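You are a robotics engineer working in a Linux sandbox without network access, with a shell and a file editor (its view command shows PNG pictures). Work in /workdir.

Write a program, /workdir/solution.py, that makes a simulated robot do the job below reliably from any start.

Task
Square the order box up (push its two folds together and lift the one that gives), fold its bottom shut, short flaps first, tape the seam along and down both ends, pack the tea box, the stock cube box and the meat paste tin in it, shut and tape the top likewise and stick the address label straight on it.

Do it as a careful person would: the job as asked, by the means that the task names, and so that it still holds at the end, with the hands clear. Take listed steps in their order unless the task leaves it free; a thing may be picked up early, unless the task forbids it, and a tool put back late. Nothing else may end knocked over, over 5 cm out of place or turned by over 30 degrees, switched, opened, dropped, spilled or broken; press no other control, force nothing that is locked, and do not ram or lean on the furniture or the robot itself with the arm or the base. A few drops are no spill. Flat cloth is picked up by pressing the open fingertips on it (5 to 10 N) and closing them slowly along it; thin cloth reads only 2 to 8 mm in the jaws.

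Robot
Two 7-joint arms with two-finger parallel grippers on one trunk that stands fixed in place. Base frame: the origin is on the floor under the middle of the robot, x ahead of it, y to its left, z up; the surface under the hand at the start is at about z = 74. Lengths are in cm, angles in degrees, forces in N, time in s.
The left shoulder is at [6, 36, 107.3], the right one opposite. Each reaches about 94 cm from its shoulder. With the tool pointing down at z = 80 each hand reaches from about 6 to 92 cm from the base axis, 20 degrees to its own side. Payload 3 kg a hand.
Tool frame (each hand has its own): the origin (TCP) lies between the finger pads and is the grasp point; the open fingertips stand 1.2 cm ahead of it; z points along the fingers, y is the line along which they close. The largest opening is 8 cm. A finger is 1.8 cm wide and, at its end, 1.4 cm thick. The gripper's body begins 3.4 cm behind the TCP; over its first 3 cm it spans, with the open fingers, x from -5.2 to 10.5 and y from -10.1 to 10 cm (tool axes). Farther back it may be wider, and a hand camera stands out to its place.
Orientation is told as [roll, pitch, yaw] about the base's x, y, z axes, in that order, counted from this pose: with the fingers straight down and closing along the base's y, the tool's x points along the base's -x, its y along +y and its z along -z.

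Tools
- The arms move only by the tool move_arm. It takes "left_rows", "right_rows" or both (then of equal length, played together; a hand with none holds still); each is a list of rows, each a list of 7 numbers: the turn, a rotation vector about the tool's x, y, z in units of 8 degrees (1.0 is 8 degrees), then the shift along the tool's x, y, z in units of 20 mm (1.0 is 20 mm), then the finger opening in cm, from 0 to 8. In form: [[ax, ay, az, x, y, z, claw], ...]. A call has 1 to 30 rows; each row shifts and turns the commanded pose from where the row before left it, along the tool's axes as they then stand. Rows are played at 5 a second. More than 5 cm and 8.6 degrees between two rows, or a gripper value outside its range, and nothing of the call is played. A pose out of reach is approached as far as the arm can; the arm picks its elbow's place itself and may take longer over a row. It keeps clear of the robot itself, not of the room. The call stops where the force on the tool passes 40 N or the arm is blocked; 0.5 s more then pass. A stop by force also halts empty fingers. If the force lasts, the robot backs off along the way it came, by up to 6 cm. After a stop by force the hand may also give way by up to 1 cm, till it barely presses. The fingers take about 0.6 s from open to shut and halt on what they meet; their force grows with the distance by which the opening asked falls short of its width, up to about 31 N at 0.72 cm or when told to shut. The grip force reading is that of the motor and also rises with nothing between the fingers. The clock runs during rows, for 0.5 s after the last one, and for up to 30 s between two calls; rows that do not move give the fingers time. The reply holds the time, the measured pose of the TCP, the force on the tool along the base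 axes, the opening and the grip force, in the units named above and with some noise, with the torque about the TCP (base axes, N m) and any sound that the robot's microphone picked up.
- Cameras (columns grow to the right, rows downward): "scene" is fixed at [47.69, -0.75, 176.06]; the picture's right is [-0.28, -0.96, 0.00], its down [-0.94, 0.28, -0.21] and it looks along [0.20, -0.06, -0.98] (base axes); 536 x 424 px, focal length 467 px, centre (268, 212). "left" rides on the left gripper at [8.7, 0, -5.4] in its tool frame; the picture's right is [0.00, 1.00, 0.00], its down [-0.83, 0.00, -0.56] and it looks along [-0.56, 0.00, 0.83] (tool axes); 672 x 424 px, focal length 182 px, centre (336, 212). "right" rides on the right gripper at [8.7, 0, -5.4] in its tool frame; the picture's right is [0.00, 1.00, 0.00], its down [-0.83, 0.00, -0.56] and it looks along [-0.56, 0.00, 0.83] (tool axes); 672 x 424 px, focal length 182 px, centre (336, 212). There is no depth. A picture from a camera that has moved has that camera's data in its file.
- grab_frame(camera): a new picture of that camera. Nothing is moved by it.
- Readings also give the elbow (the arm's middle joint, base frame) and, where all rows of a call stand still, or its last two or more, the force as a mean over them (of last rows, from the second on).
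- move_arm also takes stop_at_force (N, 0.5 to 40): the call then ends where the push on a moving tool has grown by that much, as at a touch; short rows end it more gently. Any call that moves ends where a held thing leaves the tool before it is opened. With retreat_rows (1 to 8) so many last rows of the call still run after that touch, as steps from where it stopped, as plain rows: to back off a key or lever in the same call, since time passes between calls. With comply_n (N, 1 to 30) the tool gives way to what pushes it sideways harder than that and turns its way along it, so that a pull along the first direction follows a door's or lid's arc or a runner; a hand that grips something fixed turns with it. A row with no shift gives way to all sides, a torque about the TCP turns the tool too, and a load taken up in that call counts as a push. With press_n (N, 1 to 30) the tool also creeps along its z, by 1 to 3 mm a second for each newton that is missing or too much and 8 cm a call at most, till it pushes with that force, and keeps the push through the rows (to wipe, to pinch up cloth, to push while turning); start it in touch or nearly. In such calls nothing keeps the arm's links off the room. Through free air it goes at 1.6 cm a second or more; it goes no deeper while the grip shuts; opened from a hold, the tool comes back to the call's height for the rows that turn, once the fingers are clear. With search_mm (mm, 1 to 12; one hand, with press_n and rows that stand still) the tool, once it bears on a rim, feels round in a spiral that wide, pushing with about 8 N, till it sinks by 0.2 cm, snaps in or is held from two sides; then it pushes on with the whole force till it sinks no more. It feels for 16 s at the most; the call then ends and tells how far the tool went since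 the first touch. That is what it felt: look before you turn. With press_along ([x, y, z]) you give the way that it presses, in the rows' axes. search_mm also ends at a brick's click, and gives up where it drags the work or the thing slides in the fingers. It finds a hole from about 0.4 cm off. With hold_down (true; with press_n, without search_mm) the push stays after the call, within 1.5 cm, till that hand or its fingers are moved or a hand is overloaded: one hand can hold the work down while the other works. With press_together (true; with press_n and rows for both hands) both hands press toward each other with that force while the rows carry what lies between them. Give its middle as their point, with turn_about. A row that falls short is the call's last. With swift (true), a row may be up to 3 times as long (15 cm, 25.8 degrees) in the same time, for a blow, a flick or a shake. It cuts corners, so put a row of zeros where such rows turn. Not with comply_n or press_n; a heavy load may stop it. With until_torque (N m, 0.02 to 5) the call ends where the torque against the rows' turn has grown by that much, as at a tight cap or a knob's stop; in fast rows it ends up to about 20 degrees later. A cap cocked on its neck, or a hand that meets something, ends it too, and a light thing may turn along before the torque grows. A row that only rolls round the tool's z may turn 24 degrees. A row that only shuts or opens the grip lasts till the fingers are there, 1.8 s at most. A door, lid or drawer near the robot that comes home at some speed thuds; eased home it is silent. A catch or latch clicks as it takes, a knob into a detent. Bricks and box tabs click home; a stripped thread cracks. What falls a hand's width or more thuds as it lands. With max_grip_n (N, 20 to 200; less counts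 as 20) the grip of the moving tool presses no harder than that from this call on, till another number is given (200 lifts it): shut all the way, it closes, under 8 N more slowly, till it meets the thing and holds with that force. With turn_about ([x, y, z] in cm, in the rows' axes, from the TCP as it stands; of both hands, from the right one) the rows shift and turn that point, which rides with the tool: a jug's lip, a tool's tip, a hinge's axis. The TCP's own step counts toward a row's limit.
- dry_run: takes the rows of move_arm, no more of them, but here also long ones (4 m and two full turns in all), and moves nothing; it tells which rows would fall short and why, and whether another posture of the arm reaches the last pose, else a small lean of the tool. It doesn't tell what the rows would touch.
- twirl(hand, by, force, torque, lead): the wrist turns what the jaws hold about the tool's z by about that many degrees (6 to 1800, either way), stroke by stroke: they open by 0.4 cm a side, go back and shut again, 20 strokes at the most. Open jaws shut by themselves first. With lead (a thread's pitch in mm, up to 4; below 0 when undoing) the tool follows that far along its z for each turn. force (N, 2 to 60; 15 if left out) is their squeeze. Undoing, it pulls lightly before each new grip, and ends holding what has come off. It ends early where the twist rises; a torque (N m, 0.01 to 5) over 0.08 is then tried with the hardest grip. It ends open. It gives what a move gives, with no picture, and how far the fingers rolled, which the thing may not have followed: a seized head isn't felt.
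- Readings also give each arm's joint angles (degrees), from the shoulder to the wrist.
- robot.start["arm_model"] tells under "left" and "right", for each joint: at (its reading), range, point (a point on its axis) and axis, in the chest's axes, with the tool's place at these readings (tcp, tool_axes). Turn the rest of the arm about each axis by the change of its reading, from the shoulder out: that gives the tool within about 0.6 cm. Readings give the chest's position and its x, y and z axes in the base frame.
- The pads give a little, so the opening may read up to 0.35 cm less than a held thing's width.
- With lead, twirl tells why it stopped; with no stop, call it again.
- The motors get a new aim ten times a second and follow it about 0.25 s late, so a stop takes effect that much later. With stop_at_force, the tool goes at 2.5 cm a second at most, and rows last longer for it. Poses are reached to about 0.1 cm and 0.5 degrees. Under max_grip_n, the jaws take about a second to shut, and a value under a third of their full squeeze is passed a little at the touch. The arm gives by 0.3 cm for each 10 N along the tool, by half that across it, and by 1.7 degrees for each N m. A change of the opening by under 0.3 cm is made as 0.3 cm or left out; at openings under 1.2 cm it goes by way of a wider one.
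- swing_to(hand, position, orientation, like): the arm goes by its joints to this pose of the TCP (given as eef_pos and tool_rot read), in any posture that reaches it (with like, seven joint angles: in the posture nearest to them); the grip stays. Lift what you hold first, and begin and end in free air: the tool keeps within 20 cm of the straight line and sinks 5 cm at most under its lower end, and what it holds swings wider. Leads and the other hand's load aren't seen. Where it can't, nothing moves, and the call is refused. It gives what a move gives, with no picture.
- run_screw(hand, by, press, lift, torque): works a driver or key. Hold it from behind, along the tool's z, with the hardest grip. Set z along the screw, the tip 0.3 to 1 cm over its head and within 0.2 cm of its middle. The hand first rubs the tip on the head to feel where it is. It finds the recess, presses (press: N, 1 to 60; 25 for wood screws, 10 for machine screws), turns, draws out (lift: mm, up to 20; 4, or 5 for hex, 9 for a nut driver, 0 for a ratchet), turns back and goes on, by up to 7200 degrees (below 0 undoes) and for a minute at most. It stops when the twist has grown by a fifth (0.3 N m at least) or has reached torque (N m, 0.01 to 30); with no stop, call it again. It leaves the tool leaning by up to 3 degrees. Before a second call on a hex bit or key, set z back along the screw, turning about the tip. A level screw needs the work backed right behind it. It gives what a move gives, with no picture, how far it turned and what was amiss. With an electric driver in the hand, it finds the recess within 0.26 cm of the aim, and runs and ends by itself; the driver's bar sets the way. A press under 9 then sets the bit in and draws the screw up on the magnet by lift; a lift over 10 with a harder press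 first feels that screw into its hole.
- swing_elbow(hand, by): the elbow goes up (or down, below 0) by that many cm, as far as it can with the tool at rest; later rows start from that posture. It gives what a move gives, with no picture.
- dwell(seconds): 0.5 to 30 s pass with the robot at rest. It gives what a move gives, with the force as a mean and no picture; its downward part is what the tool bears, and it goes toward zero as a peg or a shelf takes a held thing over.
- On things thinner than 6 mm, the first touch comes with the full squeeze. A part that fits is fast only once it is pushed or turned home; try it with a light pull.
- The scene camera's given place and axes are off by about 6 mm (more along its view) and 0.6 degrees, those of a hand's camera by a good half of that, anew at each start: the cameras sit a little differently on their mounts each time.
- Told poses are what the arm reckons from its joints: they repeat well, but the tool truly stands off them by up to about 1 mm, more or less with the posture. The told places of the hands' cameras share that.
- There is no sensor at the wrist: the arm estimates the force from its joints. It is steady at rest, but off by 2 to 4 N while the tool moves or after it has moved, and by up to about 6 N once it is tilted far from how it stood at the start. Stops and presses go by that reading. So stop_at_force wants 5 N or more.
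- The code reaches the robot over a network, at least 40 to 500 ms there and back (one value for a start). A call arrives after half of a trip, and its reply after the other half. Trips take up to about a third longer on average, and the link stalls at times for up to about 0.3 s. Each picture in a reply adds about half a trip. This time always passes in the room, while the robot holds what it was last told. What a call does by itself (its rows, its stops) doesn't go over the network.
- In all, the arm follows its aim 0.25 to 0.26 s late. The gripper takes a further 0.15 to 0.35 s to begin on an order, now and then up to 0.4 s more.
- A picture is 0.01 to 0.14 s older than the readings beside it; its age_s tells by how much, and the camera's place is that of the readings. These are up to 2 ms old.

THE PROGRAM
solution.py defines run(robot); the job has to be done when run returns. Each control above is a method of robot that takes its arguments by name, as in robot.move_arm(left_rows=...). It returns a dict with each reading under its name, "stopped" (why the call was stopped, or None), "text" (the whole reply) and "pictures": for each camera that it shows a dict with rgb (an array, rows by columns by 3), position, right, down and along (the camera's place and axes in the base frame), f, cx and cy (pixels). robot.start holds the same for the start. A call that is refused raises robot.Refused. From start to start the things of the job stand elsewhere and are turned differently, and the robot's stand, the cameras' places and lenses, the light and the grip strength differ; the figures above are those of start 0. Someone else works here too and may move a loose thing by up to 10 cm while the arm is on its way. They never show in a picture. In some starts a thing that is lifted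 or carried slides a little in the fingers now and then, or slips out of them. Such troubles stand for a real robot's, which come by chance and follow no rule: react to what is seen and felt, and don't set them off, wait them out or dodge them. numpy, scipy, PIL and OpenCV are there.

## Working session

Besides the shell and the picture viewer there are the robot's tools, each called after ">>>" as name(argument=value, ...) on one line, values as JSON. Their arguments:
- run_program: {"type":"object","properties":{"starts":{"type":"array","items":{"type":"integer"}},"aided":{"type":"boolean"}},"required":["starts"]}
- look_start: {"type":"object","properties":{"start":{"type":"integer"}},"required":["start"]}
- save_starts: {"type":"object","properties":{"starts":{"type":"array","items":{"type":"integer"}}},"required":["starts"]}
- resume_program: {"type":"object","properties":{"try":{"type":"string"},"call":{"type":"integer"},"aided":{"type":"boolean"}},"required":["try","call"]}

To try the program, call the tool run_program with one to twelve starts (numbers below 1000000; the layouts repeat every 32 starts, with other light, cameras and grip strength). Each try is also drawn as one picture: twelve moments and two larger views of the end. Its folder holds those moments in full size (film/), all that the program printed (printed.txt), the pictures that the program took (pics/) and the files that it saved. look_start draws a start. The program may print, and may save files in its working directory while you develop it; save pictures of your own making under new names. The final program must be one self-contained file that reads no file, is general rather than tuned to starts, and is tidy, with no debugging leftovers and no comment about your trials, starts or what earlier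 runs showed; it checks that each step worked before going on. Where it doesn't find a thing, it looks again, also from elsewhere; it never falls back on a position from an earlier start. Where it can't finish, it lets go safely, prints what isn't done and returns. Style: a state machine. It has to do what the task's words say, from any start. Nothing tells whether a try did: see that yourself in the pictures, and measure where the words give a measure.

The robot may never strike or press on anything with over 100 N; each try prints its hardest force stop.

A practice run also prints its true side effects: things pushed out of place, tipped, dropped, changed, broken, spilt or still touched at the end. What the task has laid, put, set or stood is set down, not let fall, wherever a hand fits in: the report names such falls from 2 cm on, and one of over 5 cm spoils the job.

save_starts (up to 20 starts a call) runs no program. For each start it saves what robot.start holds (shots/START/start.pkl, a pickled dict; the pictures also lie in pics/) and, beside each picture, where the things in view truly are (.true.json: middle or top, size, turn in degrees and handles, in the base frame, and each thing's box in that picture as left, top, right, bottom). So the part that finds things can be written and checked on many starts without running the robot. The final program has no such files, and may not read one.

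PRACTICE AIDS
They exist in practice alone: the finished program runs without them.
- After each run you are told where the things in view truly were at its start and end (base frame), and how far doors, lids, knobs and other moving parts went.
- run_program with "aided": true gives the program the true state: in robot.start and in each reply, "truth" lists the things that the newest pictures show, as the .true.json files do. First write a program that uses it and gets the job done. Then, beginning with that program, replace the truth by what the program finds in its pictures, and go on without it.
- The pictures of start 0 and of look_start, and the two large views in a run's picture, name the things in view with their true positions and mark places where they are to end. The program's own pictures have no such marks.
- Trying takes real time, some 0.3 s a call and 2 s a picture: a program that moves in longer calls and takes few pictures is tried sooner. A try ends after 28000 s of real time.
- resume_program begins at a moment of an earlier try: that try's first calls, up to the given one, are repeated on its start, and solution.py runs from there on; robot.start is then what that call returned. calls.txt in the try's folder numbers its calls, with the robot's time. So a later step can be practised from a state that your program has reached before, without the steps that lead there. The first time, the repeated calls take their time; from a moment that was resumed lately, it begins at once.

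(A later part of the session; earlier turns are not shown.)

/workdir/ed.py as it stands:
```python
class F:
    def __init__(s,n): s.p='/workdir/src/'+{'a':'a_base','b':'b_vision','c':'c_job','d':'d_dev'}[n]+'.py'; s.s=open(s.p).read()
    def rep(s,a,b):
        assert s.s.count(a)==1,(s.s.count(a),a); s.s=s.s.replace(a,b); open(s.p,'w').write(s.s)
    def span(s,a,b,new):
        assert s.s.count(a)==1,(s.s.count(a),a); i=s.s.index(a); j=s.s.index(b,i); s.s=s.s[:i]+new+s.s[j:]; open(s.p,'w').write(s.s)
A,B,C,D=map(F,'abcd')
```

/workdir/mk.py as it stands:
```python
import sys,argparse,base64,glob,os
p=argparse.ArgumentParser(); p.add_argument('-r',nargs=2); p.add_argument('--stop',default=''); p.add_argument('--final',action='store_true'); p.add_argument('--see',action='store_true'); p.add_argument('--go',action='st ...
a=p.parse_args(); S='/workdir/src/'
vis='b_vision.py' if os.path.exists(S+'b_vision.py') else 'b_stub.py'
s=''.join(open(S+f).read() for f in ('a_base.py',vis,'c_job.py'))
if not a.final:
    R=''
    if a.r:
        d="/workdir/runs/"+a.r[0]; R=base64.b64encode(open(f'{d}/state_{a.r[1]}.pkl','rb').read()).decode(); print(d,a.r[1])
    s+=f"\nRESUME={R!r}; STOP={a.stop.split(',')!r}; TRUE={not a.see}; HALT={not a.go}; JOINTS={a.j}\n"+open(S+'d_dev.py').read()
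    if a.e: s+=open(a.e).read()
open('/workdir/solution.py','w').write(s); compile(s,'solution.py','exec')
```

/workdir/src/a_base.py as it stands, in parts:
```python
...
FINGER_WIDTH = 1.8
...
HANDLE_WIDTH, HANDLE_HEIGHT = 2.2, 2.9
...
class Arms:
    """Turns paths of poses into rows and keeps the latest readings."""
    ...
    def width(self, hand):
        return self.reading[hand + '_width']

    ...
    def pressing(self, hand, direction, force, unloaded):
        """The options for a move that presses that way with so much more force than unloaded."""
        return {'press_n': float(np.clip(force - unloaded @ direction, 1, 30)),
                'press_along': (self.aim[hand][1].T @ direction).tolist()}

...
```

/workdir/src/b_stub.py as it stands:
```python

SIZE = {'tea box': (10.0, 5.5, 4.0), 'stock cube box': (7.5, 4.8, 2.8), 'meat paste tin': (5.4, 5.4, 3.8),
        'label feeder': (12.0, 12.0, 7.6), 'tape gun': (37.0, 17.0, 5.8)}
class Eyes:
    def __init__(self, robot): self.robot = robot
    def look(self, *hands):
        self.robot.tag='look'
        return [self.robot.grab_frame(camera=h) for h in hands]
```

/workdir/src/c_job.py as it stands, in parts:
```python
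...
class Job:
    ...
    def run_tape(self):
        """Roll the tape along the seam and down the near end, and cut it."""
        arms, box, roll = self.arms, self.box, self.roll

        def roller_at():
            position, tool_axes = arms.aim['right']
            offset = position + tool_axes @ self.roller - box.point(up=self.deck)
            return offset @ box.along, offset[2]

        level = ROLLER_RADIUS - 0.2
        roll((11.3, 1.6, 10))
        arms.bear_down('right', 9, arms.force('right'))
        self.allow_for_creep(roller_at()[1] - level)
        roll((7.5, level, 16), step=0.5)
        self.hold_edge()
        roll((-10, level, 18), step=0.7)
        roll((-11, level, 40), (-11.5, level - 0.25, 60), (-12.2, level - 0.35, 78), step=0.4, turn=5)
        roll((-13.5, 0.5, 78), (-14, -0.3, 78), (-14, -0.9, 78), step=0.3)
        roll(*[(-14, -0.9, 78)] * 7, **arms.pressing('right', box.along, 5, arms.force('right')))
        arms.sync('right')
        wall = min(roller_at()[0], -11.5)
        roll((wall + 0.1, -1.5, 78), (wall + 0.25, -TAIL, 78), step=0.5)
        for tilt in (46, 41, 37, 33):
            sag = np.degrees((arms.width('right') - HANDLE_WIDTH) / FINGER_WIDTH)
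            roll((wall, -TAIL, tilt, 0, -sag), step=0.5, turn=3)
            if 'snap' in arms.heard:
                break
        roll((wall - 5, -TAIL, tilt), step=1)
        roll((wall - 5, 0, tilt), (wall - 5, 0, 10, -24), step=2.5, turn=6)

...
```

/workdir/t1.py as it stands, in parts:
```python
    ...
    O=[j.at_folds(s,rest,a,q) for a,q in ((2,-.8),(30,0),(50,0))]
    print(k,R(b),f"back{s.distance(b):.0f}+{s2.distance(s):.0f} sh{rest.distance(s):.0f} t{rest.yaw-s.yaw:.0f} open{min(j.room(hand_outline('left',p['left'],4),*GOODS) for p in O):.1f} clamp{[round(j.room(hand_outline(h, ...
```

```bash
cd /workdir; d=$(ls -d runs/* | tail -1); echo $d; grep -A40 "^16[01] " $d/log.txt | cut -c1-160 | sed 's/np.float64//' | head -24; grep TAPE $d/log.txt
```

```text
runs/090_start48
160 t288 r[50.4,-4.7,38.1] F[-1,-2,4] w2.21 g21 L[-1,-1,19]  heard: rip, rip, rip, rip, rip
   GUN (-10, 1.05, 18) handle [5.6,0.0,0.3] centre [-3.8,1.7,-0.0] model [-0.4,0.0,-0.1] -1.8 -13.0 90 [96.0,71.3,-6.3]
162 t292 r[34.4,-1.1,26.6] F[-3,-2,0] w2.21 g21 L[-2,0,20]  heard: rip
163 t295 r[32.5,-0.7,24.9] F[-6,-1,-4] w2.21 g21 L[-2,0,20]  heard: rip
164 t297 r[32.9,-0.7,24.9] F[-7,-1,-3] w2.28 g21 L[-2,0,19]  heard: rip
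165 t300 r[33.1,-0.9,19.6] F[-8,0,-4] w2.35 g21 L[-2,-1,20]  heard: rip
   GUN ((-13.544224111954145), -6.1, 78) handle [5.6,0.5,0.4] centre [-3.9,1.4,-0.1] model [-0.4,0.0,-0.1] -1.8 -14.0 90 [90.3,11.9,-10.6]
167 t303 r[38.8,-2.2,27.5] F[-2,-3,-5] w2.39 g21 L[-1,-1,20]  
   GUN ((-13.794224111954145), -6.1, 46, 0, np.float64(-4.774648292756858)) handle [5.5,0.6,0.5] centre [-3.9,1.3,-0.1] model [-0.4,0.0,-0.1] -1.8 -14
169 t304 r[40.0,-2.4,28.3] F[-4,-1,-3] w2.44 g21 L[-1,0,19]  heard: snap
   GUN ((-13.794224111954145), -6.1, 41, 0, np.float64(-6.047887837492022)) handle [5.5,0.7,0.4] centre [-4.0,1.3,-0.2] model [-0.4,0.0,-0.1] -1.8 -15
171 t306 r[35.3,-1.4,28.3] F[-1,0,-5] w2.39 g21 L[-2,1,19]  
   GUN ((-18.794224111954144), -6.1, 41) handle [5.5,0.5,0.4] centre [-3.9,1.3,-0.1] model [-0.4,0.0,-0.1] -1.8 -15.0 89 [91.8,47.7,-9.8]
173 t310 r[39.0,-26.8,37.1] F[-2,-2,-4] w2.21 g21 L[-2,0,19]  
174 t316 r[67.9,-57.9,22.2] F[-2,-1,-4] w2.21 g21 L[-3,-2,19]  
175 t318 r[68.3,-59.0,21.8] F[-2,-1,-4] w2.21 g21 L[-2,-1,19]  
176 t320 r[68.2,-58.8,4.4] F[-1,-2,-2] w2.21 g21 L[-2,-1,20]  
177 t322 r[68.2,-58.8,3.3] F[-3,-1,-1] w2.21 g21 L[-2,-1,3] TOUCH 
178 t324 r[68.2,-58.8,3.3] F[-1,-2,1] w4.99 L[-2,-1,3]  
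179 t325 r[68.3,-58.8,24.0] F[2,-1,0] w4.99 L[0,0,4]  
180 t326 l[66.3,0.2,30.9] F[-2,0,0] w6.00  
== inspect_tape call 180 t326
181 t330 l[49.0,14.6,39.0] F[-2,1,-2] w8.00 r[49.0,-29.5,39.0] F[1,-2,1] w8.00  
182 swing left [6, -25, 22, 139, 0, 46, 27]
   TAPE p16 True
```

```bash
cd /workdir; python - <<'E'
from ed import *
C.rep("sag = np.degrees((arms.width('right') - HANDLE_WIDTH) / FINGER_WIDTH)","sag = min(np.degrees((arms.width('right') - HANDLE_WIDTH) / FINGER_WIDTH), 10)")
C.rep('''        for tilt in (46, 41, 37, 33):
''','''        # In a weak grip the gun sags, and so forces the jaws a little apart.
        for tilt in (46, 41, 37, 33):
''')
E
python mk.py --see --go -j
```

```text
(no output)
```

>>> run_program(starts=[64,67,68,70,71,76,78,79,81,89,85,92], aided=true)

```text
start 64: the program ran to its end; ended at 833 s after 491 calls; force stops 4, the hardest at 49 N; side effects: none; picture: runs/091_start64/film.png
truly, at the start (base frame, cm): order box middle [66.7, -2.2, 74.2], turned -97.0 degrees; tea box middle [49.4, 14.6, 76.0], turned -91.0 degrees; order box inside top [62.3, -1.6, 82.8], turned -97.0 degrees; stock cube box middle [72.5, -39.1, 75.4], turned 44.0 degrees; meat paste tin middle [61.5, -39.4, 75.9], turned 167.0 degrees; address label middle [55.6, 28.2, 81.5], turned -74.0 degrees; label feeder middle [58.1, 28.9, 77.7], turned -74.0 degrees; order box left bottom flap middle [58.2, 2.5, 74.9], turned to 0.0 degrees (shut 90.0, open 0.0); order box front bottom flap middle [57.4, -1.0, 74.2], turned to 0.0 degrees (shut 90.0, open 0.0); order box left wall middle [67.1, 1.3, 74.9], turned to 2.0 degrees (shut 90.0, open 0.0); order box right bottom flap middle [55.1, -21.3, 74.5], turned to -0.0 degrees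 (shut 90.0, open 0.0); order box back wall middle [64.5, -19.0, 75.2], turned to 178.0 degrees (shut 90.0, open 0.0); red tape gun middle [70.7, -56.0, 76.9], turned 13.0 degrees; order box back bottom flap middle [55.2, -17.8, 75.2], turned to 0.0 degrees (shut 90.0, open 0.0); order box back top flap middle [73.8, -20.2, 75.2], turned to 0.0 degrees (shut 90.0, open 0.0); order box left top flap middle [76.0, 0.2, 74.9], turned to 0.0 degrees (shut 90.0, open 0.0)
truly, at the end (base frame, cm): order box middle [60.8, -15.5, 79.2], turned 173.0 degrees; address label middle [55.6, 28.2, 81.5], turned -74.0 degrees; order box front top flap middle [61.4, -11.2, 84.3], turned to 90.2 degrees (shut 90.0, open 0.0); order box left top flap middle [69.4, -8.0, 83.8], turned to 92.1 degrees (shut 90.0, open 0.0); red tape gun middle [76.9, -22.5, 76.7], turned 21.0 degrees; order box left wall middle [73.7, -8.4, 79.2], turned to 87.7 degrees (shut 90.0, open 0.0); order box back top flap middle [61.9, -2.5, 84.3], turned to 90.2 degrees (shut 90.0, open 0.0); order box right top flap middle [53.8, -5.6, 83.8], turned to 91.0 degrees (shut 90.0, open 0.0); order box back wall middle [62.4, 1.8, 79.2], turned to 92.3 degrees (shut 90.0, open 0.0); order box right wall middle [49.5, -5.2, 79.2], turned to 87.7 degrees (shut 90.0, open 0.0); order box leaflet middle [101.4, -18.5, 87.3], turned -93.0 degrees; label feeder middle [58.1, 28.9, 77.7], turned -74.0 degrees
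truly, parts that move: order box left bottom flap turns from 90 (shut) to 0 (open) degrees: 0 at the start, 0 to 161.4 on the way, 89.7 at the end; order box front bottom flap turns from 90 (shut) to 0 (open) degrees: 0 at the start, -0.1 to 90.5 on the way, 90 at the end; order box left wall turns from 90 (shut) to 0 (open) degrees: 2 at the start, 2 to 132.6 on the way, 87.7 at the end; order box right bottom flap turns from 90 (shut) to 0 (open) degrees: -0 at the start, -0 to 163 on the way, 90 at the end; order box back wall turns from 90 (shut) to 0 (open) degrees: 178 at the start, 47.4 to 178 on the way, 92.3 at the end; order box back bottom flap turns from 90 (shut) to 0 (open) degrees: 0 at the start, 0 to 90.4 on the way, 90 at the end; order box back top flap turns from 90 (shut) to 0 (open) degrees: 0 at the start, -0.1 to 90.3 on the way, 90.2 at the end; order box left top flap turns from 90 (shut) to 0 (open) degrees: 0 at the start, 0 to 160.4 on the way, 92.1 at the end
pack: stopped in row 4 (right hand): the held thing left the tool; the commanded pose is now the measured one
pack: the meat paste tin slipped from the jaws
tidy_gun: stopped in row 2 (right hand): the force on the tool passed its limit at 40 N (the readings are from after the stop); the commanded pose is now the measured one
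tidy_gun: stopped in row 2 (right hand): the force on the tool passed its limit at 49 N (the readings are from after the stop); the commanded pose is now the measured one
tidy_gun: stopped in row 2 (right hand): the force on the tool passed its limit at 44 N (the readings are from after the stop); the commanded pose is now the measured one
tidy_gun: the hand came down on the tape gun
tidy_gun: the hand came down on the tape gun
tidy_gun: the hand came down on the tape gun
tidy_gun: the hand came down on the tape gun
Not done: stick the label on

start 67: the program ran to its end; ended at 849 s after 444 calls; force stops 0; side effects: none; picture: runs/091_start67/film.png
truly, at the start (base frame, cm): order box middle [58.6, -5.2, 74.2], turned -84.0 degrees; tea box middle [54.5, 20.3, 76.0], turned 1.0 degrees; order box inside top [54.2, -5.7, 82.8], turned -84.0 degrees; stock cube box middle [69.7, -36.7, 75.4], turned 3.0 degrees; meat paste tin middle [54.3, -42.4, 75.9], turned 104.0 degrees; address label middle [81.0, 15.6, 81.5], turned -84.0 degrees; order box left wall middle [58.2, -1.7, 74.9], turned to 2.0 degrees (shut 90.0, open 0.0); order box left bottom flap middle [49.3, -2.7, 74.9], turned to 0.0 degrees (shut 90.0, open 0.0); order box left top flap middle [67.2, -0.7, 74.9], turned to 0.0 degrees (shut 90.0, open 0.0); order box back bottom flap middle [51.2, -23.1, 75.2], turned to 0.0 degrees (shut 90.0, open 0.0); order box back wall middle [60.6, -22.1, 75.2], turned to 178.0 degrees (shut 90.0, open 0.0); order box right bottom flap middle [52.0, -26.6, 74.5], turned to -0.0 degrees (shut 90.0, open 0.0); order box right wall middle [61.0, -25.6, 74.5], turned to 2.0 degrees (shut 90.0, open 0.0); order box front bottom flap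 middle [49.3, -6.3, 74.2], turned to 0.0 degrees (shut 90.0, open 0.0); order box front top flap middle [68.0, -4.1, 74.2], turned to 0.0 degrees (shut 90.0, open 0.0); label feeder middle [83.6, 15.9, 77.7], turned -84.0 degrees
truly, at the end (base frame, cm): order box middle [60.2, -18.5, 79.2], turned 169.0 degrees; address label middle [63.5, -5.8, 84.5], turned -102.0 degrees; order box front top flap middle [61.1, -14.2, 84.3], turned to 90.2 degrees (shut 90.0, open 0.0); order box right top flap middle [54.1, -8.3, 83.9], turned to 90.0 degrees (shut 90.0, open 0.0); order box back top flap middle [62.5, -5.6, 84.3], turned to 90.2 degrees (shut 90.0, open 0.0); order box back wall middle [63.3, -1.4, 79.2], turned to 91.2 degrees (shut 90.0, open 0.0); order box right wall middle [49.8, -7.5, 79.2], turned to 88.8 degrees (shut 90.0, open 0.0); order box left top flap middle [69.5, -11.6, 83.2], turned to 98.9 degrees (shut 90.0, open 0.0)
truly, parts that move: order box left wall turns from 90 (shut) to 0 (open) degrees: 2 at the start, 2 to 132.4 on the way, 88.8 at the end; order box left bottom flap turns from 90 (shut) to 0 (open) degrees: 0 at the start, 0 to 158.6 on the way, 89.7 at the end; order box left top flap turns from 90 (shut) to 0 (open) degrees: 0 at the start, 0 to 171.4 on the way, 98.9 at the end; order box back bottom flap turns from 90 (shut) to 0 (open) degrees: 0 at the start, 0 to 90.4 on the way, 90 at the end; order box back wall turns from 90 (shut) to 0 (open) degrees: 178 at the start, 47.6 to 178 on the way, 91.2 at the end; order box right bottom flap turns from 90 (shut) to 0 (open) degrees: -0 at the start, -0 to 164.1 on the way, 89.7 at the end; order box right wall turns from 90 (shut) to 0 (open) degrees: 2 at the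 start, 2 to 132.4 on the way, 88.8 at the end; order box front bottom flap turns from 90 (shut) to 0 (open) degrees: 0 at the start, 0 to 90.4 on the way, 90 at the end
The order is packed, taped and labelled.

start 68: the program ran to its end; ended at 806 s after 426 calls; force stops 0; side effects: none; picture: runs/091_start68/film.png
truly, at the start (base frame, cm): order box middle [60.1, -8.7, 74.2], turned -77.0 degrees; tea box middle [53.5, 12.3, 76.0], turned -19.0 degrees; order box inside top [55.7, -9.7, 82.8], turned -77.0 degrees; stock cube box middle [68.8, -40.1, 75.4], turned 12.0 degrees; meat paste tin middle [49.6, -42.1, 75.9], turned -101.0 degrees; address label middle [73.6, 16.8, 81.5], turned -88.0 degrees; label feeder middle [76.2, 16.9, 77.7], turned -88.0 degrees; order box left top flap middle [68.1, -3.3, 74.9], turned to 0.0 degrees (shut 90.0, open 0.0); order box left wall middle [59.3, -5.2, 74.9], turned to 2.0 degrees (shut 90.0, open 0.0); order box back bottom flap middle [54.7, -27.3, 75.2], turned to 0.0 degrees (shut 90.0, open 0.0); order box front top flap middle [69.3, -6.6, 74.2], turned to 0.0 degrees (shut 90.0, open 0.0); order box back wall middle [63.8, -25.3, 75.2], turned to 178.0 degrees (shut 90.0, open 0.0); order box back top flap middle [73.0, -23.2, 75.2], turned to 0.0 degrees (shut 90.0, open 0.0); order box left bottom flap middle [50.6, -7.2, 74.9], turned to 0.0 degrees (shut 90.0, open 0.0); order box front bottom flap middle [50.9, -10.7, 74.2], turned to 0.0 degrees (shut 90.0, open 0.0); tea case middle [101.5, 27.0, 80.5], turned -86.0 degrees
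truly, at the end (base frame, cm): order box middle [60.8, -18.2, 79.2], turned 168.0 degrees; address label middle [64.0, -5.2, 84.5], turned -102.0 degrees; order box front top flap middle [61.7, -13.9, 84.3], turned to 90.2 degrees (shut 90.0, open 0.0); order box right top flap middle [54.6, -7.8, 83.7], turned to 93.1 degrees (shut 90.0, open 0.0); order box back top flap middle [62.9, -5.3, 84.3], turned to 90.3 degrees (shut 90.0, open 0.0); order box right wall middle [50.4, -7.0, 79.2], turned to 87.8 degrees (shut 90.0, open 0.0); order box back wall middle [63.8, -1.1, 79.2], turned to 92.2 degrees (shut 90.0, open 0.0); order box left top flap middle [70.0, -11.4, 83.6], turned to 93.8 degrees (shut 90.0, open 0.0); label feeder middle [76.2, 16.9, 77.7], turned -88.0 degrees
truly, parts that move: order box left top flap turns from 90 (shut) to 0 (open) degrees: 0 at the start, 0 to 161.8 on the way, 93.8 at the end; order box left wall turns from 90 (shut) to 0 (open) degrees: 2 at the start, 2 to 132.5 on the way, 87.8 at the end; order box back bottom flap turns from 90 (shut) to 0 (open) degrees: 0 at the start, -1.3 to 90.4 on the way, 90 at the end; order box front top flap turns from 90 (shut) to 0 (open) degrees: 0 at the start, -0.6 to 90.4 on the way, 90.2 at the end; order box back wall turns from 90 (shut) to 0 (open) degrees: 178 at the start, 47.5 to 178 on the way, 92.2 at the end; order box back top flap turns from 90 (shut) to 0 (open) degrees: 0 at the start, -0.3 to 90.4 on the way, 90.3 at the end; order box left bottom flap turns from 90 (shut) to 0 (open) degrees: 0 at the start, 0 to 157.3 on the way, 89.7 at the end; order box front bottom flap turns from 90 (shut) to 0 (open) degrees: 0 at the start, -1.3 to 90.4 on the way, 90 at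 the end
The order is packed, taped and labelled.

start 70: the program ran to its end; ended at 830 s after 471 calls; force stops 0; side effects: none; picture: runs/091_start70/film.png
truly, at the start (base frame, cm): order box middle [63.8, 9.2, 74.2], turned -94.0 degrees; tea box middle [52.8, 44.2, 76.0], turned -25.0 degrees; order box inside top [59.4, 9.5, 82.8], turned -94.0 degrees; stock cube box middle [62.1, -28.2, 75.4], turned 156.0 degrees; meat paste tin middle [53.3, -22.1, 75.9], turned -85.0 degrees; address label middle [72.5, 41.3, 81.5], turned -117.0 degrees; order box back bottom flap middle [53.2, -7.1, 75.2], turned to 0.0 degrees (shut 90.0, open 0.0); order box left bottom flap middle [55.1, 13.4, 74.9], turned to 0.0 degrees (shut 90.0, open 0.0); order box back wall middle [62.6, -7.8, 75.2], turned to 178.0 degrees (shut 90.0, open 0.0); label feeder middle [74.8, 40.1, 77.7], turned -117.0 degrees; order box left wall middle [64.1, 12.7, 74.9], turned to 2.0 degrees (shut 90.0, open 0.0); order box right wall middle [62.3, -11.3, 74.5], turned to 2.0 degrees (shut 90.0, open 0.0); order box front bottom flap middle [54.5, 9.9, 74.2], turned to 0.0 degrees (shut 90.0, open 0.0); order box left top flap middle [73.1, 12.0, 74.9], turned to 0.0 degrees (shut 90.0, open 0.0); order box back top flap middle [71.9, -8.5, 75.2], turned to 0.0 degrees (shut 90.0, open 0.0); order box right top flap middle [71.3, -11.9, 74.5], turned to -0.0 degrees (shut 90.0, open 0.0)
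truly, at the end (base frame, cm): order box middle [60.4, -17.0, 79.2], turned 169.0 degrees; address label middle [63.6, -4.3, 84.5], turned -102.0 degrees; order box front top flap middle [61.3, -12.8, 84.3], turned to 90.2 degrees (shut 90.0, open 0.0); order box right top flap middle [54.2, -6.8, 83.9], turned to 90.0 degrees (shut 90.0, open 0.0); order box back top flap middle [62.6, -4.1, 84.3], turned to 90.2 degrees (shut 90.0, open 0.0); order box back wall middle [63.4, 0.1, 79.2], turned to 91.4 degrees (shut 90.0, open 0.0); order box right wall middle [50.0, -6.1, 79.2], turned to 88.6 degrees (shut 90.0, open 0.0); order box left top flap middle [69.7, -10.1, 83.3], turned to 98.6 degrees (shut 90.0, open 0.0)
truly, parts that move: order box back bottom flap turns from 90 (shut) to 0 (open) degrees: 0 at the start, 0 to 90.4 on the way, 90 at the end; order box left bottom flap turns from 90 (shut) to 0 (open) degrees: 0 at the start, 0 to 158.6 on the way, 89.7 at the end; order box back wall turns from 90 (shut) to 0 (open) degrees: 178 at the start, 47.8 to 178 on the way, 91.4 at the end; order box left wall turns from 90 (shut) to 0 (open) degrees: 2 at the start, 2 to 132.2 on the way, 88.6 at the end; order box right wall turns from 90 (shut) to 0 (open) degrees: 2 at the start, 2 to 132.3 on the way, 88.6 at the end; order box front bottom flap turns from 90 (shut) to 0 (open) degrees: 0 at the start, 0 to 90.4 on the way, 90 at the end; order box left top flap turns from 90 (shut) to 0 (open) degrees: 0 at the start, 0 to 172 on the way, 98.6 at the end; order box back top flap turns from 90 (shut) to 0 (open) degrees: 0 at the start, 0 to 90.3 on the way, 90.2 at the end
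pack: stopped in row 14 (left hand): the held thing left the tool; the commanded pose is now the measured one
The order is packed, taped and labelled.

start 71: the program ran to its end; ended at 774 s after 440 calls; force stops 0; side effects: none; picture: runs/091_start71/film.png
truly, at the start (base frame, cm): tea box middle [72.1, 8.7, 76.0], turned -6.0 degrees; order box inside top [65.7, -9.7, 82.8], turned -83.0 degrees; stock cube box middle [66.3, -42.8, 75.4], turned 24.0 degrees; meat paste tin middle [55.2, -36.8, 75.9], turned -89.0 degrees; address label middle [86.1, 17.7, 81.5], turned -82.0 degrees; order box back bottom flap middle [63.0, -27.2, 75.2], turned to 0.0 degrees (shut 90.0, open 0.0); order box left bottom flap middle [60.8, -6.8, 74.9], turned to 0.0 degrees (shut 90.0, open 0.0); order box front bottom flap middle [60.9, -10.3, 74.2], turned to 0.0 degrees (shut 90.0, open 0.0); order box left wall middle [69.7, -5.6, 74.9], turned to 2.0 degrees (shut 90.0, open 0.0); order box back wall middle [72.4, -26.0, 75.2], turned to 178.0 degrees (shut 90.0, open 0.0); order box left top flap middle [78.6, -4.5, 74.9], turned to 0.0 degrees (shut 90.0, open 0.0)
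truly, at the end (base frame, cm): order box middle [60.0, -17.5, 79.2], turned 167.0 degrees; address label middle [63.2, -4.9, 84.5], turned -103.0 degrees; order box front top flap middle [60.9, -13.3, 84.3], turned to 90.1 degrees (shut 90.0, open 0.0); order box right top flap middle [54.0, -7.2, 83.9], turned to 90.0 degrees (shut 90.0, open 0.0); order box back top flap middle [62.5, -4.7, 84.3], turned to 90.2 degrees (shut 90.0, open 0.0); order box right wall middle [49.8, -6.3, 79.2], turned to 88.7 degrees (shut 90.0, open 0.0); order box back wall middle [63.4, -0.5, 79.2], turned to 91.3 degrees (shut 90.0, open 0.0); order box left top flap middle [69.4, -10.8, 83.3], turned to 98.8 degrees (shut 90.0, open 0.0)
truly, parts that move: order box back bottom flap turns from 90 (shut) to 0 (open) degrees: 0 at the start, 0 to 90.4 on the way, 90 at the end; order box left bottom flap turns from 90 (shut) to 0 (open) degrees: 0 at the start, 0 to 158.6 on the way, 89.7 at the end; order box front bottom flap turns from 90 (shut) to 0 (open) degrees: 0 at the start, 0 to 90.4 on the way, 90 at the end; order box left wall turns from 90 (shut) to 0 (open) degrees: 2 at the start, 2 to 132.2 on the way, 88.7 at the end; order box back wall turns from 90 (shut) to 0 (open) degrees: 178 at the start, 47.8 to 178 on the way, 91.3 at the end; order box left top flap turns from 90 (shut) to 0 (open) degrees: 0 at the start, 0 to 172 on the way, 98.8 at the end; order box back top flap turns from 90 (shut) to 0 (open) degrees: 0 at the start, 0 to 90.3 on the way, 90.2 at the end; order box right bottom flap turns from 90 (shut) to 0 (open) degrees: -0 at the start, -0 to 163.7 on the way, 90 at the end
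The order is packed, taped and labelled.

start 76: the program ran to its end; ended at 791 s after 434 calls; force stops 1, the hardest at 40 N; side effects: none; picture: runs/091_start76/film.png
truly, at the start (base frame, cm): order box middle [55.8, -12.3, 74.2], turned -85.0 degrees; tea box middle [55.0, 9.8, 76.0], turned -171.0 degrees; order box inside top [51.3, -12.7, 82.8], turned -85.0 degrees; stock cube box middle [65.1, -46.3, 75.4], turned 30.0 degrees; meat paste tin middle [55.2, -46.4, 75.9], turned -16.0 degrees; address label middle [60.6, 22.6, 81.5], turned -80.0 degrees; order box back bottom flap middle [47.8, -30.0, 75.2], turned to 0.0 degrees (shut 90.0, open 0.0); order box right bottom flap middle [48.5, -33.5, 74.5], turned to -0.0 degrees (shut 90.0, open 0.0); order box back wall middle [57.2, -29.2, 75.2], turned to 178.0 degrees (shut 90.0, open 0.0); label feeder middle [63.2, 23.1, 77.7], turned -80.0 degrees; order box right wall middle [57.5, -32.7, 74.5], turned to 2.0 degrees (shut 90.0, open 0.0); order box back top flap middle [66.5, -28.5, 75.2], turned to 0.0 degrees (shut 90.0, open 0.0); order box right top flap middle [66.4, -32.0, 74.5], turned to -0.0 degrees (shut 90.0, open 0.0); order box front bottom flap middle [46.4, -13.1, 74.2], turned to 0.0 degrees (shut 90.0, open 0.0); order box left wall middle [55.5, -8.8, 74.9], turned to 2.0 degrees (shut 90.0, open 0.0); order box left top flap middle [64.5, -8.1, 74.9], turned to 0.0 degrees (shut 90.0, open 0.0)
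truly, at the end (base frame, cm): order box middle [60.6, -17.0, 79.2], turned 169.0 degrees; address label middle [63.7, -4.1, 84.5], turned -102.0 degrees; order box front top flap middle [61.4, -12.7, 84.3], turned to 90.2 degrees (shut 90.0, open 0.0); order box right top flap middle [54.2, -6.8, 83.8], turned to 91.9 degrees (shut 90.0, open 0.0); order box back top flap middle [62.4, -4.1, 84.3], turned to 90.3 degrees (shut 90.0, open 0.0); order box back wall middle [63.2, 0.2, 79.2], turned to 92.3 degrees (shut 90.0, open 0.0); order box right wall middle [49.9, -6.1, 79.2], turned to 87.7 degrees (shut 90.0, open 0.0); label feeder middle [63.2, 23.1, 77.7], turned -80.0 degrees; order box left top flap middle [69.6, -10.0, 83.8], turned to 92.1 degrees (shut 90.0, open 0.0)
truly, parts that move: order box back bottom flap turns from 90 (shut) to 0 (open) degrees: 0 at the start, 0 to 90.4 on the way, 90 at the end; order box right bottom flap turns from 90 (shut) to 0 (open) degrees: -0 at the start, -0 to 158.1 on the way, 89.7 at the end; order box back wall turns from 90 (shut) to 0 (open) degrees: 178 at the start, 47.4 to 178 on the way, 92.3 at the end; order box right wall turns from 90 (shut) to 0 (open) degrees: 2 at the start, 2 to 132.6 on the way, 87.7 at the end; order box back top flap turns from 90 (shut) to 0 (open) degrees: 0 at the start, 0 to 90.3 on the way, 90.3 at the end; order box right top flap turns from 90 (shut) to 0 (open) degrees: -0 at the start, -0 to 158.9 on the way, 91.9 at the end; order box front bottom flap turns from 90 (shut) to 0 (open) degrees: 0 at the start, 0 to 90.4 on the way, 90 at the end; order box left wall turns from 90 (shut) to 0 (open) degrees: 2 at the start, 2 to 132.6 on the way, 87.7 at the end
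The order is packed, taped and labelled.

start 78: the program ran to its end; ended at 920 s after 544 calls; force stops 0; side effects: order label is still touched; picture: runs/091_start78/film.png
truly, at the start (base frame, cm): order box middle [66.2, 13.1, 74.2], turned -92.0 degrees; tea box middle [66.2, 33.4, 76.0], turned -123.0 degrees; order box inside top [61.7, 13.2, 82.8], turned -92.0 degrees; stock cube box middle [80.0, -21.9, 75.4], turned 24.0 degrees; meat paste tin middle [68.7, -22.9, 75.9], turned -109.0 degrees; address label middle [78.6, 35.0, 81.5], turned -98.0 degrees; order box back wall middle [65.7, -3.9, 75.2], turned to 178.0 degrees (shut 90.0, open 0.0); order box back top flap middle [75.1, -4.2, 75.2], turned to 0.0 degrees (shut 90.0, open 0.0); order box right bottom flap middle [56.6, -7.2, 74.5], turned to -0.0 degrees (shut 90.0, open 0.0); order box back bottom flap middle [56.3, -3.7, 75.2], turned to 0.0 degrees (shut 90.0, open 0.0); order box front top flap middle [75.6, 12.8, 74.2], turned to 0.0 degrees (shut 90.0, open 0.0); order box front bottom flap middle [56.8, 13.3, 74.2], turned to 0.0 degrees (shut 90.0, open 0.0); order box left wall middle [66.3, 16.6, 74.9], turned to 2.0 degrees (shut 90.0, open 0.0); order box left top flap middle [75.3, 16.3, 74.9], turned to 0.0 degrees (shut 90.0, open 0.0); order box left bottom flap middle [57.3, 16.8, 74.9], turned to 0.0 degrees (shut 90.0, open 0.0)
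truly, at the end (base frame, cm): order box middle [60.0, -16.9, 79.2], turned 168.0 degrees; address label middle [45.0, 4.9, 112.7], turned 0.0 degrees; order box right top flap middle [54.0, -6.6, 83.9], turned to 90.0 degrees (shut 90.0, open 0.0); order box front top flap middle [60.9, -12.7, 84.3], turned to 90.2 degrees (shut 90.0, open 0.0); order box back top flap middle [62.4, -4.1, 84.3], turned to 90.2 degrees (shut 90.0, open 0.0); order box right wall middle [49.8, -5.7, 79.2], turned to 88.8 degrees (shut 90.0, open 0.0); order box back wall middle [63.4, 0.2, 79.2], turned to 91.2 degrees (shut 90.0, open 0.0)
truly, parts that move: order box back wall turns from 90 (shut) to 0 (open) degrees: 178 at the start, 47.6 to 178 on the way, 91.2 at the end; order box back top flap turns from 90 (shut) to 0 (open) degrees: 0 at the start, -0.3 to 90.3 on the way, 90.2 at the end; order box right bottom flap turns from 90 (shut) to 0 (open) degrees: -0 at the start, -0 to 162.3 on the way, 90 at the end; order box back bottom flap turns from 90 (shut) to 0 (open) degrees: 0 at the start, 0 to 90.4 on the way, 90 at the end; order box front top flap turns from 90 (shut) to 0 (open) degrees: 0 at the start, -1.2 to 90.3 on the way, 90.2 at the end; order box front bottom flap turns from 90 (shut) to 0 (open) degrees: 0 at the start, 0 to 90.4 on the way, 90 at the end; order box left wall turns from 90 (shut) to 0 (open) degrees: 2 at the start, 2 to 132.4 on the way, 88.8 at the end; order box left top flap turns from 90 (shut) to 0 (open) degrees: 0 at the start, 0 to 172 on the way, 98.9 at the end
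pack: the meat paste tin slipped from the jaws
smooth_label: the label is not on the box
label: the label is not to be seen
label: the label is not to be seen
label: the label is not to be seen
label: the label is not to be seen
label: the label is not to be seen
label: the label is not to be seen
Not done: stick the label on

start 79: the program ran to its end; ended at 1035 s after 538 calls; force stops 0; side effects: none; picture: runs/091_start79/film.png
truly, at the start (base frame, cm): order box middle [73.5, 4.5, 74.2], turned -90.0 degrees; tea box middle [89.2, 20.9, 76.0], turned -167.0 degrees; order box inside top [69.0, 4.5, 82.8], turned -90.0 degrees; stock cube box middle [84.7, -28.7, 75.4], turned -149.0 degrees; meat paste tin middle [73.6, -31.4, 75.9], turned -178.0 degrees; address label middle [79.5, 33.0, 81.5], turned -90.0 degrees; order box back bottom flap middle [64.1, -12.5, 75.2], turned to 0.0 degrees (shut 90.0, open 0.0); order box right bottom flap middle [64.5, -16.0, 74.5], turned to -0.0 degrees (shut 90.0, open 0.0); order box back wall middle [73.5, -12.5, 75.2], turned to 178.0 degrees (shut 90.0, open 0.0); order box front bottom flap middle [64.1, 4.5, 74.2], turned to 0.0 degrees (shut 90.0, open 0.0); order box left bottom flap middle [64.5, 8.0, 74.9], turned to 0.0 degrees (shut 90.0, open 0.0); order box back top flap middle [82.9, -12.5, 75.2], turned to 0.0 degrees (shut 90.0, open 0.0); order box left wall middle [73.5, 8.0, 74.9], turned to 2.0 degrees (shut 90.0, open 0.0)
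truly, at the end (base frame, cm): order box middle [60.3, -16.4, 79.2], turned 170.0 degrees; address label middle [63.0, -3.3, 84.5], turned -100.0 degrees; order box front top flap middle [61.1, -12.1, 84.3], turned to 90.1 degrees (shut 90.0, open 0.0); order box right top flap middle [53.9, -6.3, 83.9], turned to 89.9 degrees (shut 90.0, open 0.0); order box back top flap middle [62.3, -3.5, 84.3], turned to 90.2 degrees (shut 90.0, open 0.0); order box back wall middle [63.1, 0.8, 79.2], turned to 91.3 degrees (shut 90.0, open 0.0); order box right wall middle [49.7, -5.6, 79.2], turned to 88.7 degrees (shut 90.0, open 0.0); order box left top flap middle [69.4, -9.3, 83.3], turned to 98.4 degrees (shut 90.0, open 0.0)
truly, parts that move: order box back bottom flap turns from 90 (shut) to 0 (open) degrees: 0 at the start, -1.5 to 90.3 on the way, 90 at the end; order box right bottom flap turns from 90 (shut) to 0 (open) degrees: -0 at the start, -0 to 165.2 on the way, 89.9 at the end; order box back wall turns from 90 (shut) to 0 (open) degrees: 178 at the start, 47.7 to 178 on the way, 91.3 at the end; order box front bottom flap turns from 90 (shut) to 0 (open) degrees: 0 at the start, -1.5 to 90.3 on the way, 90 at the end; order box left bottom flap turns from 90 (shut) to 0 (open) degrees: 0 at the start, 0 to 152.5 on the way, 89.7 at the end; order box back top flap turns from 90 (shut) to 0 (open) degrees: 0 at the start, -0.9 to 90.3 on the way, 90.2 at the end; order box left wall turns from 90 (shut) to 0 (open) degrees: 2 at the start, 2 to 132.3 on the way, 88.7 at the end; order box left top flap turns from 90 (shut) to 0 (open) degrees: 0 at the start, -1.3 to 170.6 on the way, 98.4 at the end
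tape: the tape gun slipped from the jaws
pack: the stock cube box has been moved
pack: the stock cube box has been moved
pack: the stock cube box is not where it was
The order is packed, taped and labelled.

start 81: the program ran to its end; ended at 1073 s after 602 calls; force stops 0; side effects: none; picture: runs/091_start81/film.png
truly, at the start (base frame, cm): tea box middle [59.7, 13.9, 76.0], turned -125.0 degrees; order box inside top [57.4, -13.4, 82.8], turned -94.0 degrees; stock cube box middle [63.9, -46.6, 75.4], turned 10.0 degrees; meat paste tin middle [81.0, -43.0, 75.9], turned 9.0 degrees; address label middle [78.4, 15.5, 81.5], turned -109.0 degrees; order box back bottom flap middle [51.4, -30.0, 75.2], turned to 0.0 degrees (shut 90.0, open 0.0); order box right bottom flap middle [51.6, -33.5, 74.5], turned to -0.0 degrees (shut 90.0, open 0.0); order box back wall middle [60.8, -30.6, 75.2], turned to 178.0 degrees (shut 90.0, open 0.0); order box right wall middle [60.5, -34.1, 74.5], turned to 2.0 degrees (shut 90.0, open 0.0); order box left bottom flap middle [53.2, -9.6, 74.9], turned to 0.0 degrees (shut 90.0, open 0.0); order box front bottom flap middle [52.5, -13.0, 74.2], turned to 0.0 degrees (shut 90.0, open 0.0); order box back top flap middle [70.1, -31.2, 75.2], turned to 0.0 degrees (shut 90.0, open 0.0); order box right top flap middle [69.5, -34.7, 74.5], turned to -0.0 degrees (shut 90.0, open 0.0); order box left wall middle [62.1, -10.2, 74.9], turned to 2.0 degrees (shut 90.0, open 0.0); order box left top flap middle [71.1, -10.8, 74.9], turned to 0.0 degrees (shut 90.0, open 0.0); order box front top flap middle [71.3, -14.3, 74.2], turned to 0.0 degrees (shut 90.0, open 0.0)
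truly, at the end (base frame, cm): order box middle [69.6, -19.0, 79.2], turned 175.0 degrees; address label middle [71.5, -6.0, 84.5], turned -95.0 degrees; order box right top flap middle [62.3, -9.4, 83.9], turned to 90.0 degrees (shut 90.0, open 0.0); order box front top flap middle [70.0, -14.7, 84.3], turned to 90.2 degrees (shut 90.0, open 0.0); order box back top flap middle [70.2, -6.0, 84.3], turned to 90.2 degrees (shut 90.0, open 0.0); order box right wall middle [57.9, -9.2, 79.2], turned to 87.7 degrees (shut 90.0, open 0.0); order box back wall middle [70.6, -1.7, 79.2], turned to 92.3 degrees (shut 90.0, open 0.0)
truly, parts that move: order box back bottom flap turns from 90 (shut) to 0 (open) degrees: 0 at the start, 0 to 90.3 on the way, 90 at the end; order box right bottom flap turns from 90 (shut) to 0 (open) degrees: -0 at the start, -0 to 159.3 on the way, 89.7 at the end; order box back wall turns from 90 (shut) to 0 (open) degrees: 178 at the start, 47.5 to 178 on the way, 92.3 at the end; order box right wall turns from 90 (shut) to 0 (open) degrees: 2 at the start, 2 to 132.5 on the way, 87.7 at the end; order box left bottom flap turns from 90 (shut) to 0 (open) degrees: 0 at the start, 0 to 164.3 on the way, 89.7 at the end; order box front bottom flap turns from 90 (shut) to 0 (open) degrees: 0 at the start, -0.2 to 90.4 on the way, 90 at the end; order box back top flap turns from 90 (shut) to 0 (open) degrees: 0 at the start, 0 to 90.3 on the way, 90.2 at the end; order box right top flap turns from 90 (shut) to 0 (open) degrees: -0 at the start, -0 to 156.7 on the way, 90 at the end
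inspect_tape: the box had to be slid back to its place
inspect_tape: the seam needed another strip of tape
inspect_tape: the box had to be slid back to its place
inspect_tape: the seam needed another strip of tape
Not done: tape the top

start 89: the program ran to its end; ended at 852 s after 469 calls; force stops 0; side effects: none; picture: runs/091_start89/film.png
truly, at the start (base frame, cm): order box middle [63.5, -5.5, 74.2], turned -90.0 degrees; tea box middle [66.8, 11.3, 76.0], turned 17.0 degrees; order box inside top [59.0, -5.5, 82.8], turned -90.0 degrees; stock cube box middle [72.1, -38.8, 75.4], turned 161.0 degrees; meat paste tin middle [54.5, -42.5, 75.9], turned -90.0 degrees; address label middle [69.5, 23.0, 81.5], turned -90.0 degrees; order box back bottom flap middle [54.1, -22.5, 75.2], turned to 0.0 degrees (shut 90.0, open 0.0); order box back wall middle [63.5, -22.5, 75.2], turned to 178.0 degrees (shut 90.0, open 0.0); red tape gun middle [66.9, -55.1, 76.9], turned 10.0 degrees; order box back top flap middle [72.9, -22.5, 75.2], turned to 0.0 degrees (shut 90.0, open 0.0); label feeder middle [72.1, 23.0, 77.7], turned -90.0 degrees; order box left bottom flap middle [54.5, -2.0, 74.9], turned to 0.0 degrees (shut 90.0, open 0.0); order box left wall middle [63.5, -2.0, 74.9], turned to 2.0 degrees (shut 90.0, open 0.0); order box front bottom flap middle [54.1, -5.5, 74.2], turned to 0.0 degrees (shut 90.0, open 0.0); order box left top flap middle [72.5, -2.0, 74.9], turned to 0.0 degrees (shut 90.0, open 0.0)
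truly, at the end (base frame, cm): order box middle [60.7, -16.2, 79.2], turned 168.0 degrees; address label middle [63.9, -3.2, 84.5], turned -103.0 degrees; order box front top flap middle [61.6, -12.0, 84.3], turned to 90.2 degrees (shut 90.0, open 0.0); order box right top flap middle [54.6, -5.8, 83.8], turned to 91.2 degrees (shut 90.0, open 0.0); order box back top flap middle [62.9, -3.3, 84.3], turned to 90.3 degrees (shut 90.0, open 0.0); order box right wall middle [50.4, -5.0, 79.2], turned to 87.8 degrees (shut 90.0, open 0.0); order box back wall middle [63.8, 0.9, 79.2], turned to 92.2 degrees (shut 90.0, open 0.0); order box left top flap middle [69.9, -9.5, 83.7], turned to 93.0 degrees (shut 90.0, open 0.0); label feeder middle [72.1, 23.0, 77.7], turned -90.0 degrees
truly, parts that move: order box back bottom flap turns from 90 (shut) to 0 (open) degrees: 0 at the start, 0 to 90.3 on the way, 90 at the end; order box back wall turns from 90 (shut) to 0 (open) degrees: 178 at the start, 47.1 to 178 on the way, 92.2 at the end; order box back top flap turns from 90 (shut) to 0 (open) degrees: 0 at the start, 0 to 90.3 on the way, 90.3 at the end; order box left bottom flap turns from 90 (shut) to 0 (open) degrees: 0 at the start, 0 to 161.9 on the way, 89.7 at the end; order box left wall turns from 90 (shut) to 0 (open) degrees: 2 at the start, 2 to 132.9 on the way, 87.8 at the end; order box front bottom flap turns from 90 (shut) to 0 (open) degrees: 0 at the start, -0.2 to 90.4 on the way, 90 at the end; order box left top flap turns from 90 (shut) to 0 (open) degrees: 0 at the start, 0 to 161.6 on the way, 93 at the end; order box front top flap turns from 90 (shut) to 0 (open) degrees: 0 at the start, -0.9 to 90.4 on the way, 90.2 at the end
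The order is packed, taped and labelled.

start 85: the program ran to its end; ended at 363 s after 222 calls; force stops 0; side effects: none; picture: runs/091_start85/film.png
truly, at the start (base frame, cm): order box middle [68.5, 4.5, 74.2], turned -90.0 degrees; tea box middle [59.8, 36.5, 76.0], turned -26.0 degrees; order box inside top [64.0, 4.5, 82.8], turned -90.0 degrees; stock cube box middle [64.4, -29.2, 75.4], turned 14.0 degrees; meat paste tin middle [53.5, -30.8, 75.9], turned 51.0 degrees; address label middle [74.5, 33.0, 81.5], turned -90.0 degrees; label feeder middle [77.1, 33.0, 77.7], turned -90.0 degrees; order box left bottom flap middle [59.5, 8.0, 74.9], turned to 0.0 degrees (shut 90.0, open 0.0); order box back bottom flap middle [59.1, -12.5, 75.2], turned to 0.0 degrees (shut 90.0, open 0.0); order box left wall middle [68.5, 8.0, 74.9], turned to 2.0 degrees (shut 90.0, open 0.0); order box back wall middle [68.5, -12.5, 75.2], turned to 178.0 degrees (shut 90.0, open 0.0); order box front bottom flap middle [59.1, 4.5, 74.2], turned to 0.0 degrees (shut 90.0, open 0.0); red tape gun middle [71.9, -45.1, 76.9], turned 10.0 degrees; order box left top flap middle [77.5, 8.0, 74.9], turned to 0.0 degrees (shut 90.0, open 0.0); order box back top flap middle [77.9, -12.5, 75.2], turned to 0.0 degrees (shut 90.0, open 0.0); order box front top flap middle [77.9, 4.5, 74.2], turned to 0.0 degrees (shut 90.0, open 0.0)
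truly, at the end (base frame, cm): order box middle [59.7, -14.1, 87.6], turned -12.0 degrees; tea box middle [60.7, 38.6, 76.0], turned -6.0 degrees; order box inside top [61.5, -5.6, 92.1], turned -12.0 degrees; stock cube box middle [64.2, -29.9, 75.4], turned 10.0 degrees; meat paste tin middle [53.5, -30.8, 75.9], turned 51.0 degrees; address label middle [74.5, 33.0, 81.5], turned -90.0 degrees; order box left bottom flap middle [54.1, -4.2, 91.8], turned to 96.6 degrees (shut 90.0, open 0.0); order box left wall middle [49.9, -3.1, 87.6], turned to 87.7 degrees (shut 90.0, open 0.0); order box back bottom flap middle [63.3, -0.2, 95.8], turned to 44.8 degrees (shut 90.0, open 0.0); order box front bottom flap middle [60.4, -11.1, 95.7], turned to 45.3 degrees (shut 90.0, open 0.0); order box back wall middle [63.9, 2.8, 87.6], turned to 92.3 degrees (shut 90.0, open 0.0); order box left top flap middle [49.9, -3.1, 78.7], turned to 0.0 degrees (shut 90.0, open 0.0); order box right bottom flap middle [69.6, -7.1, 91.8], turned to 97.1 degrees (shut 90.0, open 0.0); order box back top flap middle [63.9, 2.7, 78.3], turned to 0.3 degrees (shut 90.0, open 0.0); order box front top flap middle [59.7, -14.0, 78.3], turned to 1.0 degrees (shut 90.0, open 0.0); red tape gun middle [51.4, 22.0, 76.7], turned 35.0 degrees
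truly, parts that move: order box left bottom flap turns from 90 (shut) to 0 (open) degrees: 0 at the start, 0 to 156 on the way, 96.6 at the end; order box back bottom flap turns from 90 (shut) to 0 (open) degrees: 0 at the start, 0 to 90.1 on the way, 44.8 at the end; order box left wall turns from 90 (shut) to 0 (open) degrees: 2 at the start, 2 to 132.6 on the way, 87.7 at the end; order box back wall turns from 90 (shut) to 0 (open) degrees: 178 at the start, 47.4 to 178 on the way, 92.3 at the end; order box front bottom flap turns from 90 (shut) to 0 (open) degrees: 0 at the start, 0 to 90.4 on the way, 45.3 at the end; order box left top flap turns from 90 (shut) to 0 (open) degrees: 0 at the start, 0 to 0 on the way, 0 at the end; order box back top flap turns from 90 (shut) to 0 (open) degrees: 0 at the start, -0.3 to 0.8 on the way, 0.3 at the end; order box front top flap turns from 90 (shut) to 0 (open) degrees: 0 at the start, 0 to 1 on the way, 1 at the end
tape: the tape gun slipped from the jaws
tape: stopped in row 9 (right hand): the held thing left the tool; the commanded pose is now the measured one
tape: an arm did not reach its place
tape: an arm did not reach its place
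tape: an arm did not reach its place
tape: an arm did not reach its place
tape: an arm did not reach its place
Not done: tape the bottom, pack the goods, fold the top shut, tape the top, stick the label on

start 92: the program ran to its end; ended at 753 s after 431 calls; force stops 0; side effects: none; picture: runs/091_start92/film.png
truly, at the start (base frame, cm): tea box middle [61.0, 26.0, 76.0], turned -29.0 degrees; order box inside top [64.8, -3.2, 82.8], turned -101.0 degrees; stock cube box middle [71.9, -38.2, 75.4], turned -148.0 degrees; meat paste tin middle [56.9, -40.2, 75.9], turned 148.0 degrees; address label middle [78.8, 20.4, 81.5], turned -64.0 degrees; order box back bottom flap middle [56.7, -18.9, 75.2], turned to 0.0 degrees (shut 90.0, open 0.0); order box right bottom flap middle [56.4, -22.4, 74.5], turned to -0.0 degrees (shut 90.0, open 0.0); order box back wall middle [65.9, -20.7, 75.2], turned to 178.0 degrees (shut 90.0, open 0.0); order box right wall middle [65.2, -24.2, 74.5], turned to 2.0 degrees (shut 90.0, open 0.0); order box left bottom flap middle [61.0, 1.2, 74.9], turned to 0.0 degrees (shut 90.0, open 0.0); order box front bottom flap middle [59.9, -2.2, 74.2], turned to 0.0 degrees (shut 90.0, open 0.0); label feeder middle [81.2, 21.6, 77.7], turned -64.0 degrees; order box back top flap middle [75.1, -22.5, 75.2], turned to 0.0 degrees (shut 90.0, open 0.0); order box right top flap middle [74.0, -25.9, 74.5], turned to -0.0 degrees (shut 90.0, open 0.0); order box left wall middle [69.8, -0.6, 74.9], turned to 2.0 degrees (shut 90.0, open 0.0)
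truly, at the end (base frame, cm): order box middle [60.6, -16.8, 79.2], turned 168.0 degrees; address label middle [63.2, -4.1, 84.5], turned -103.0 degrees; order box right top flap middle [54.4, -6.4, 83.9], turned to 90.3 degrees (shut 90.0, open 0.0); order box front top flap middle [61.5, -12.5, 84.3], turned to 90.1 degrees (shut 90.0, open 0.0); order box back top flap middle [62.7, -3.9, 84.3], turned to 90.2 degrees (shut 90.0, open 0.0); order box right wall middle [50.2, -5.7, 79.2], turned to 87.7 degrees (shut 90.0, open 0.0); order box back wall middle [63.5, 0.4, 79.2], turned to 92.3 degrees (shut 90.0, open 0.0)
truly, parts that move: order box back bottom flap turns from 90 (shut) to 0 (open) degrees: 0 at the start, -0.5 to 90.3 on the way, 90 at the end; order box right bottom flap turns from 90 (shut) to 0 (open) degrees: -0 at the start, -0 to 166.2 on the way, 89.7 at the end; order box back wall turns from 90 (shut) to 0 (open) degrees: 178 at the start, 48.1 to 178 on the way, 92.3 at the end; order box right wall turns from 90 (shut) to 0 (open) degrees: 2 at the start, 2 to 131.9 on the way, 87.7 at the end; order box left bottom flap turns from 90 (shut) to 0 (open) degrees: 0 at the start, 0 to 152.8 on the way, 89.7 at the end; order box front bottom flap turns from 90 (shut) to 0 (open) degrees: 0 at the start, -0.5 to 90.4 on the way, 90 at the end; order box back top flap turns from 90 (shut) to 0 (open) degrees: 0 at the start, 0 to 90.3 on the way, 90.2 at the end; order box right top flap turns from 90 (shut) to 0 (open) degrees: -0 at the start, -0 to 157.8 on the way, 90.3 at the end
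The order is packed, taped and labelled.
```

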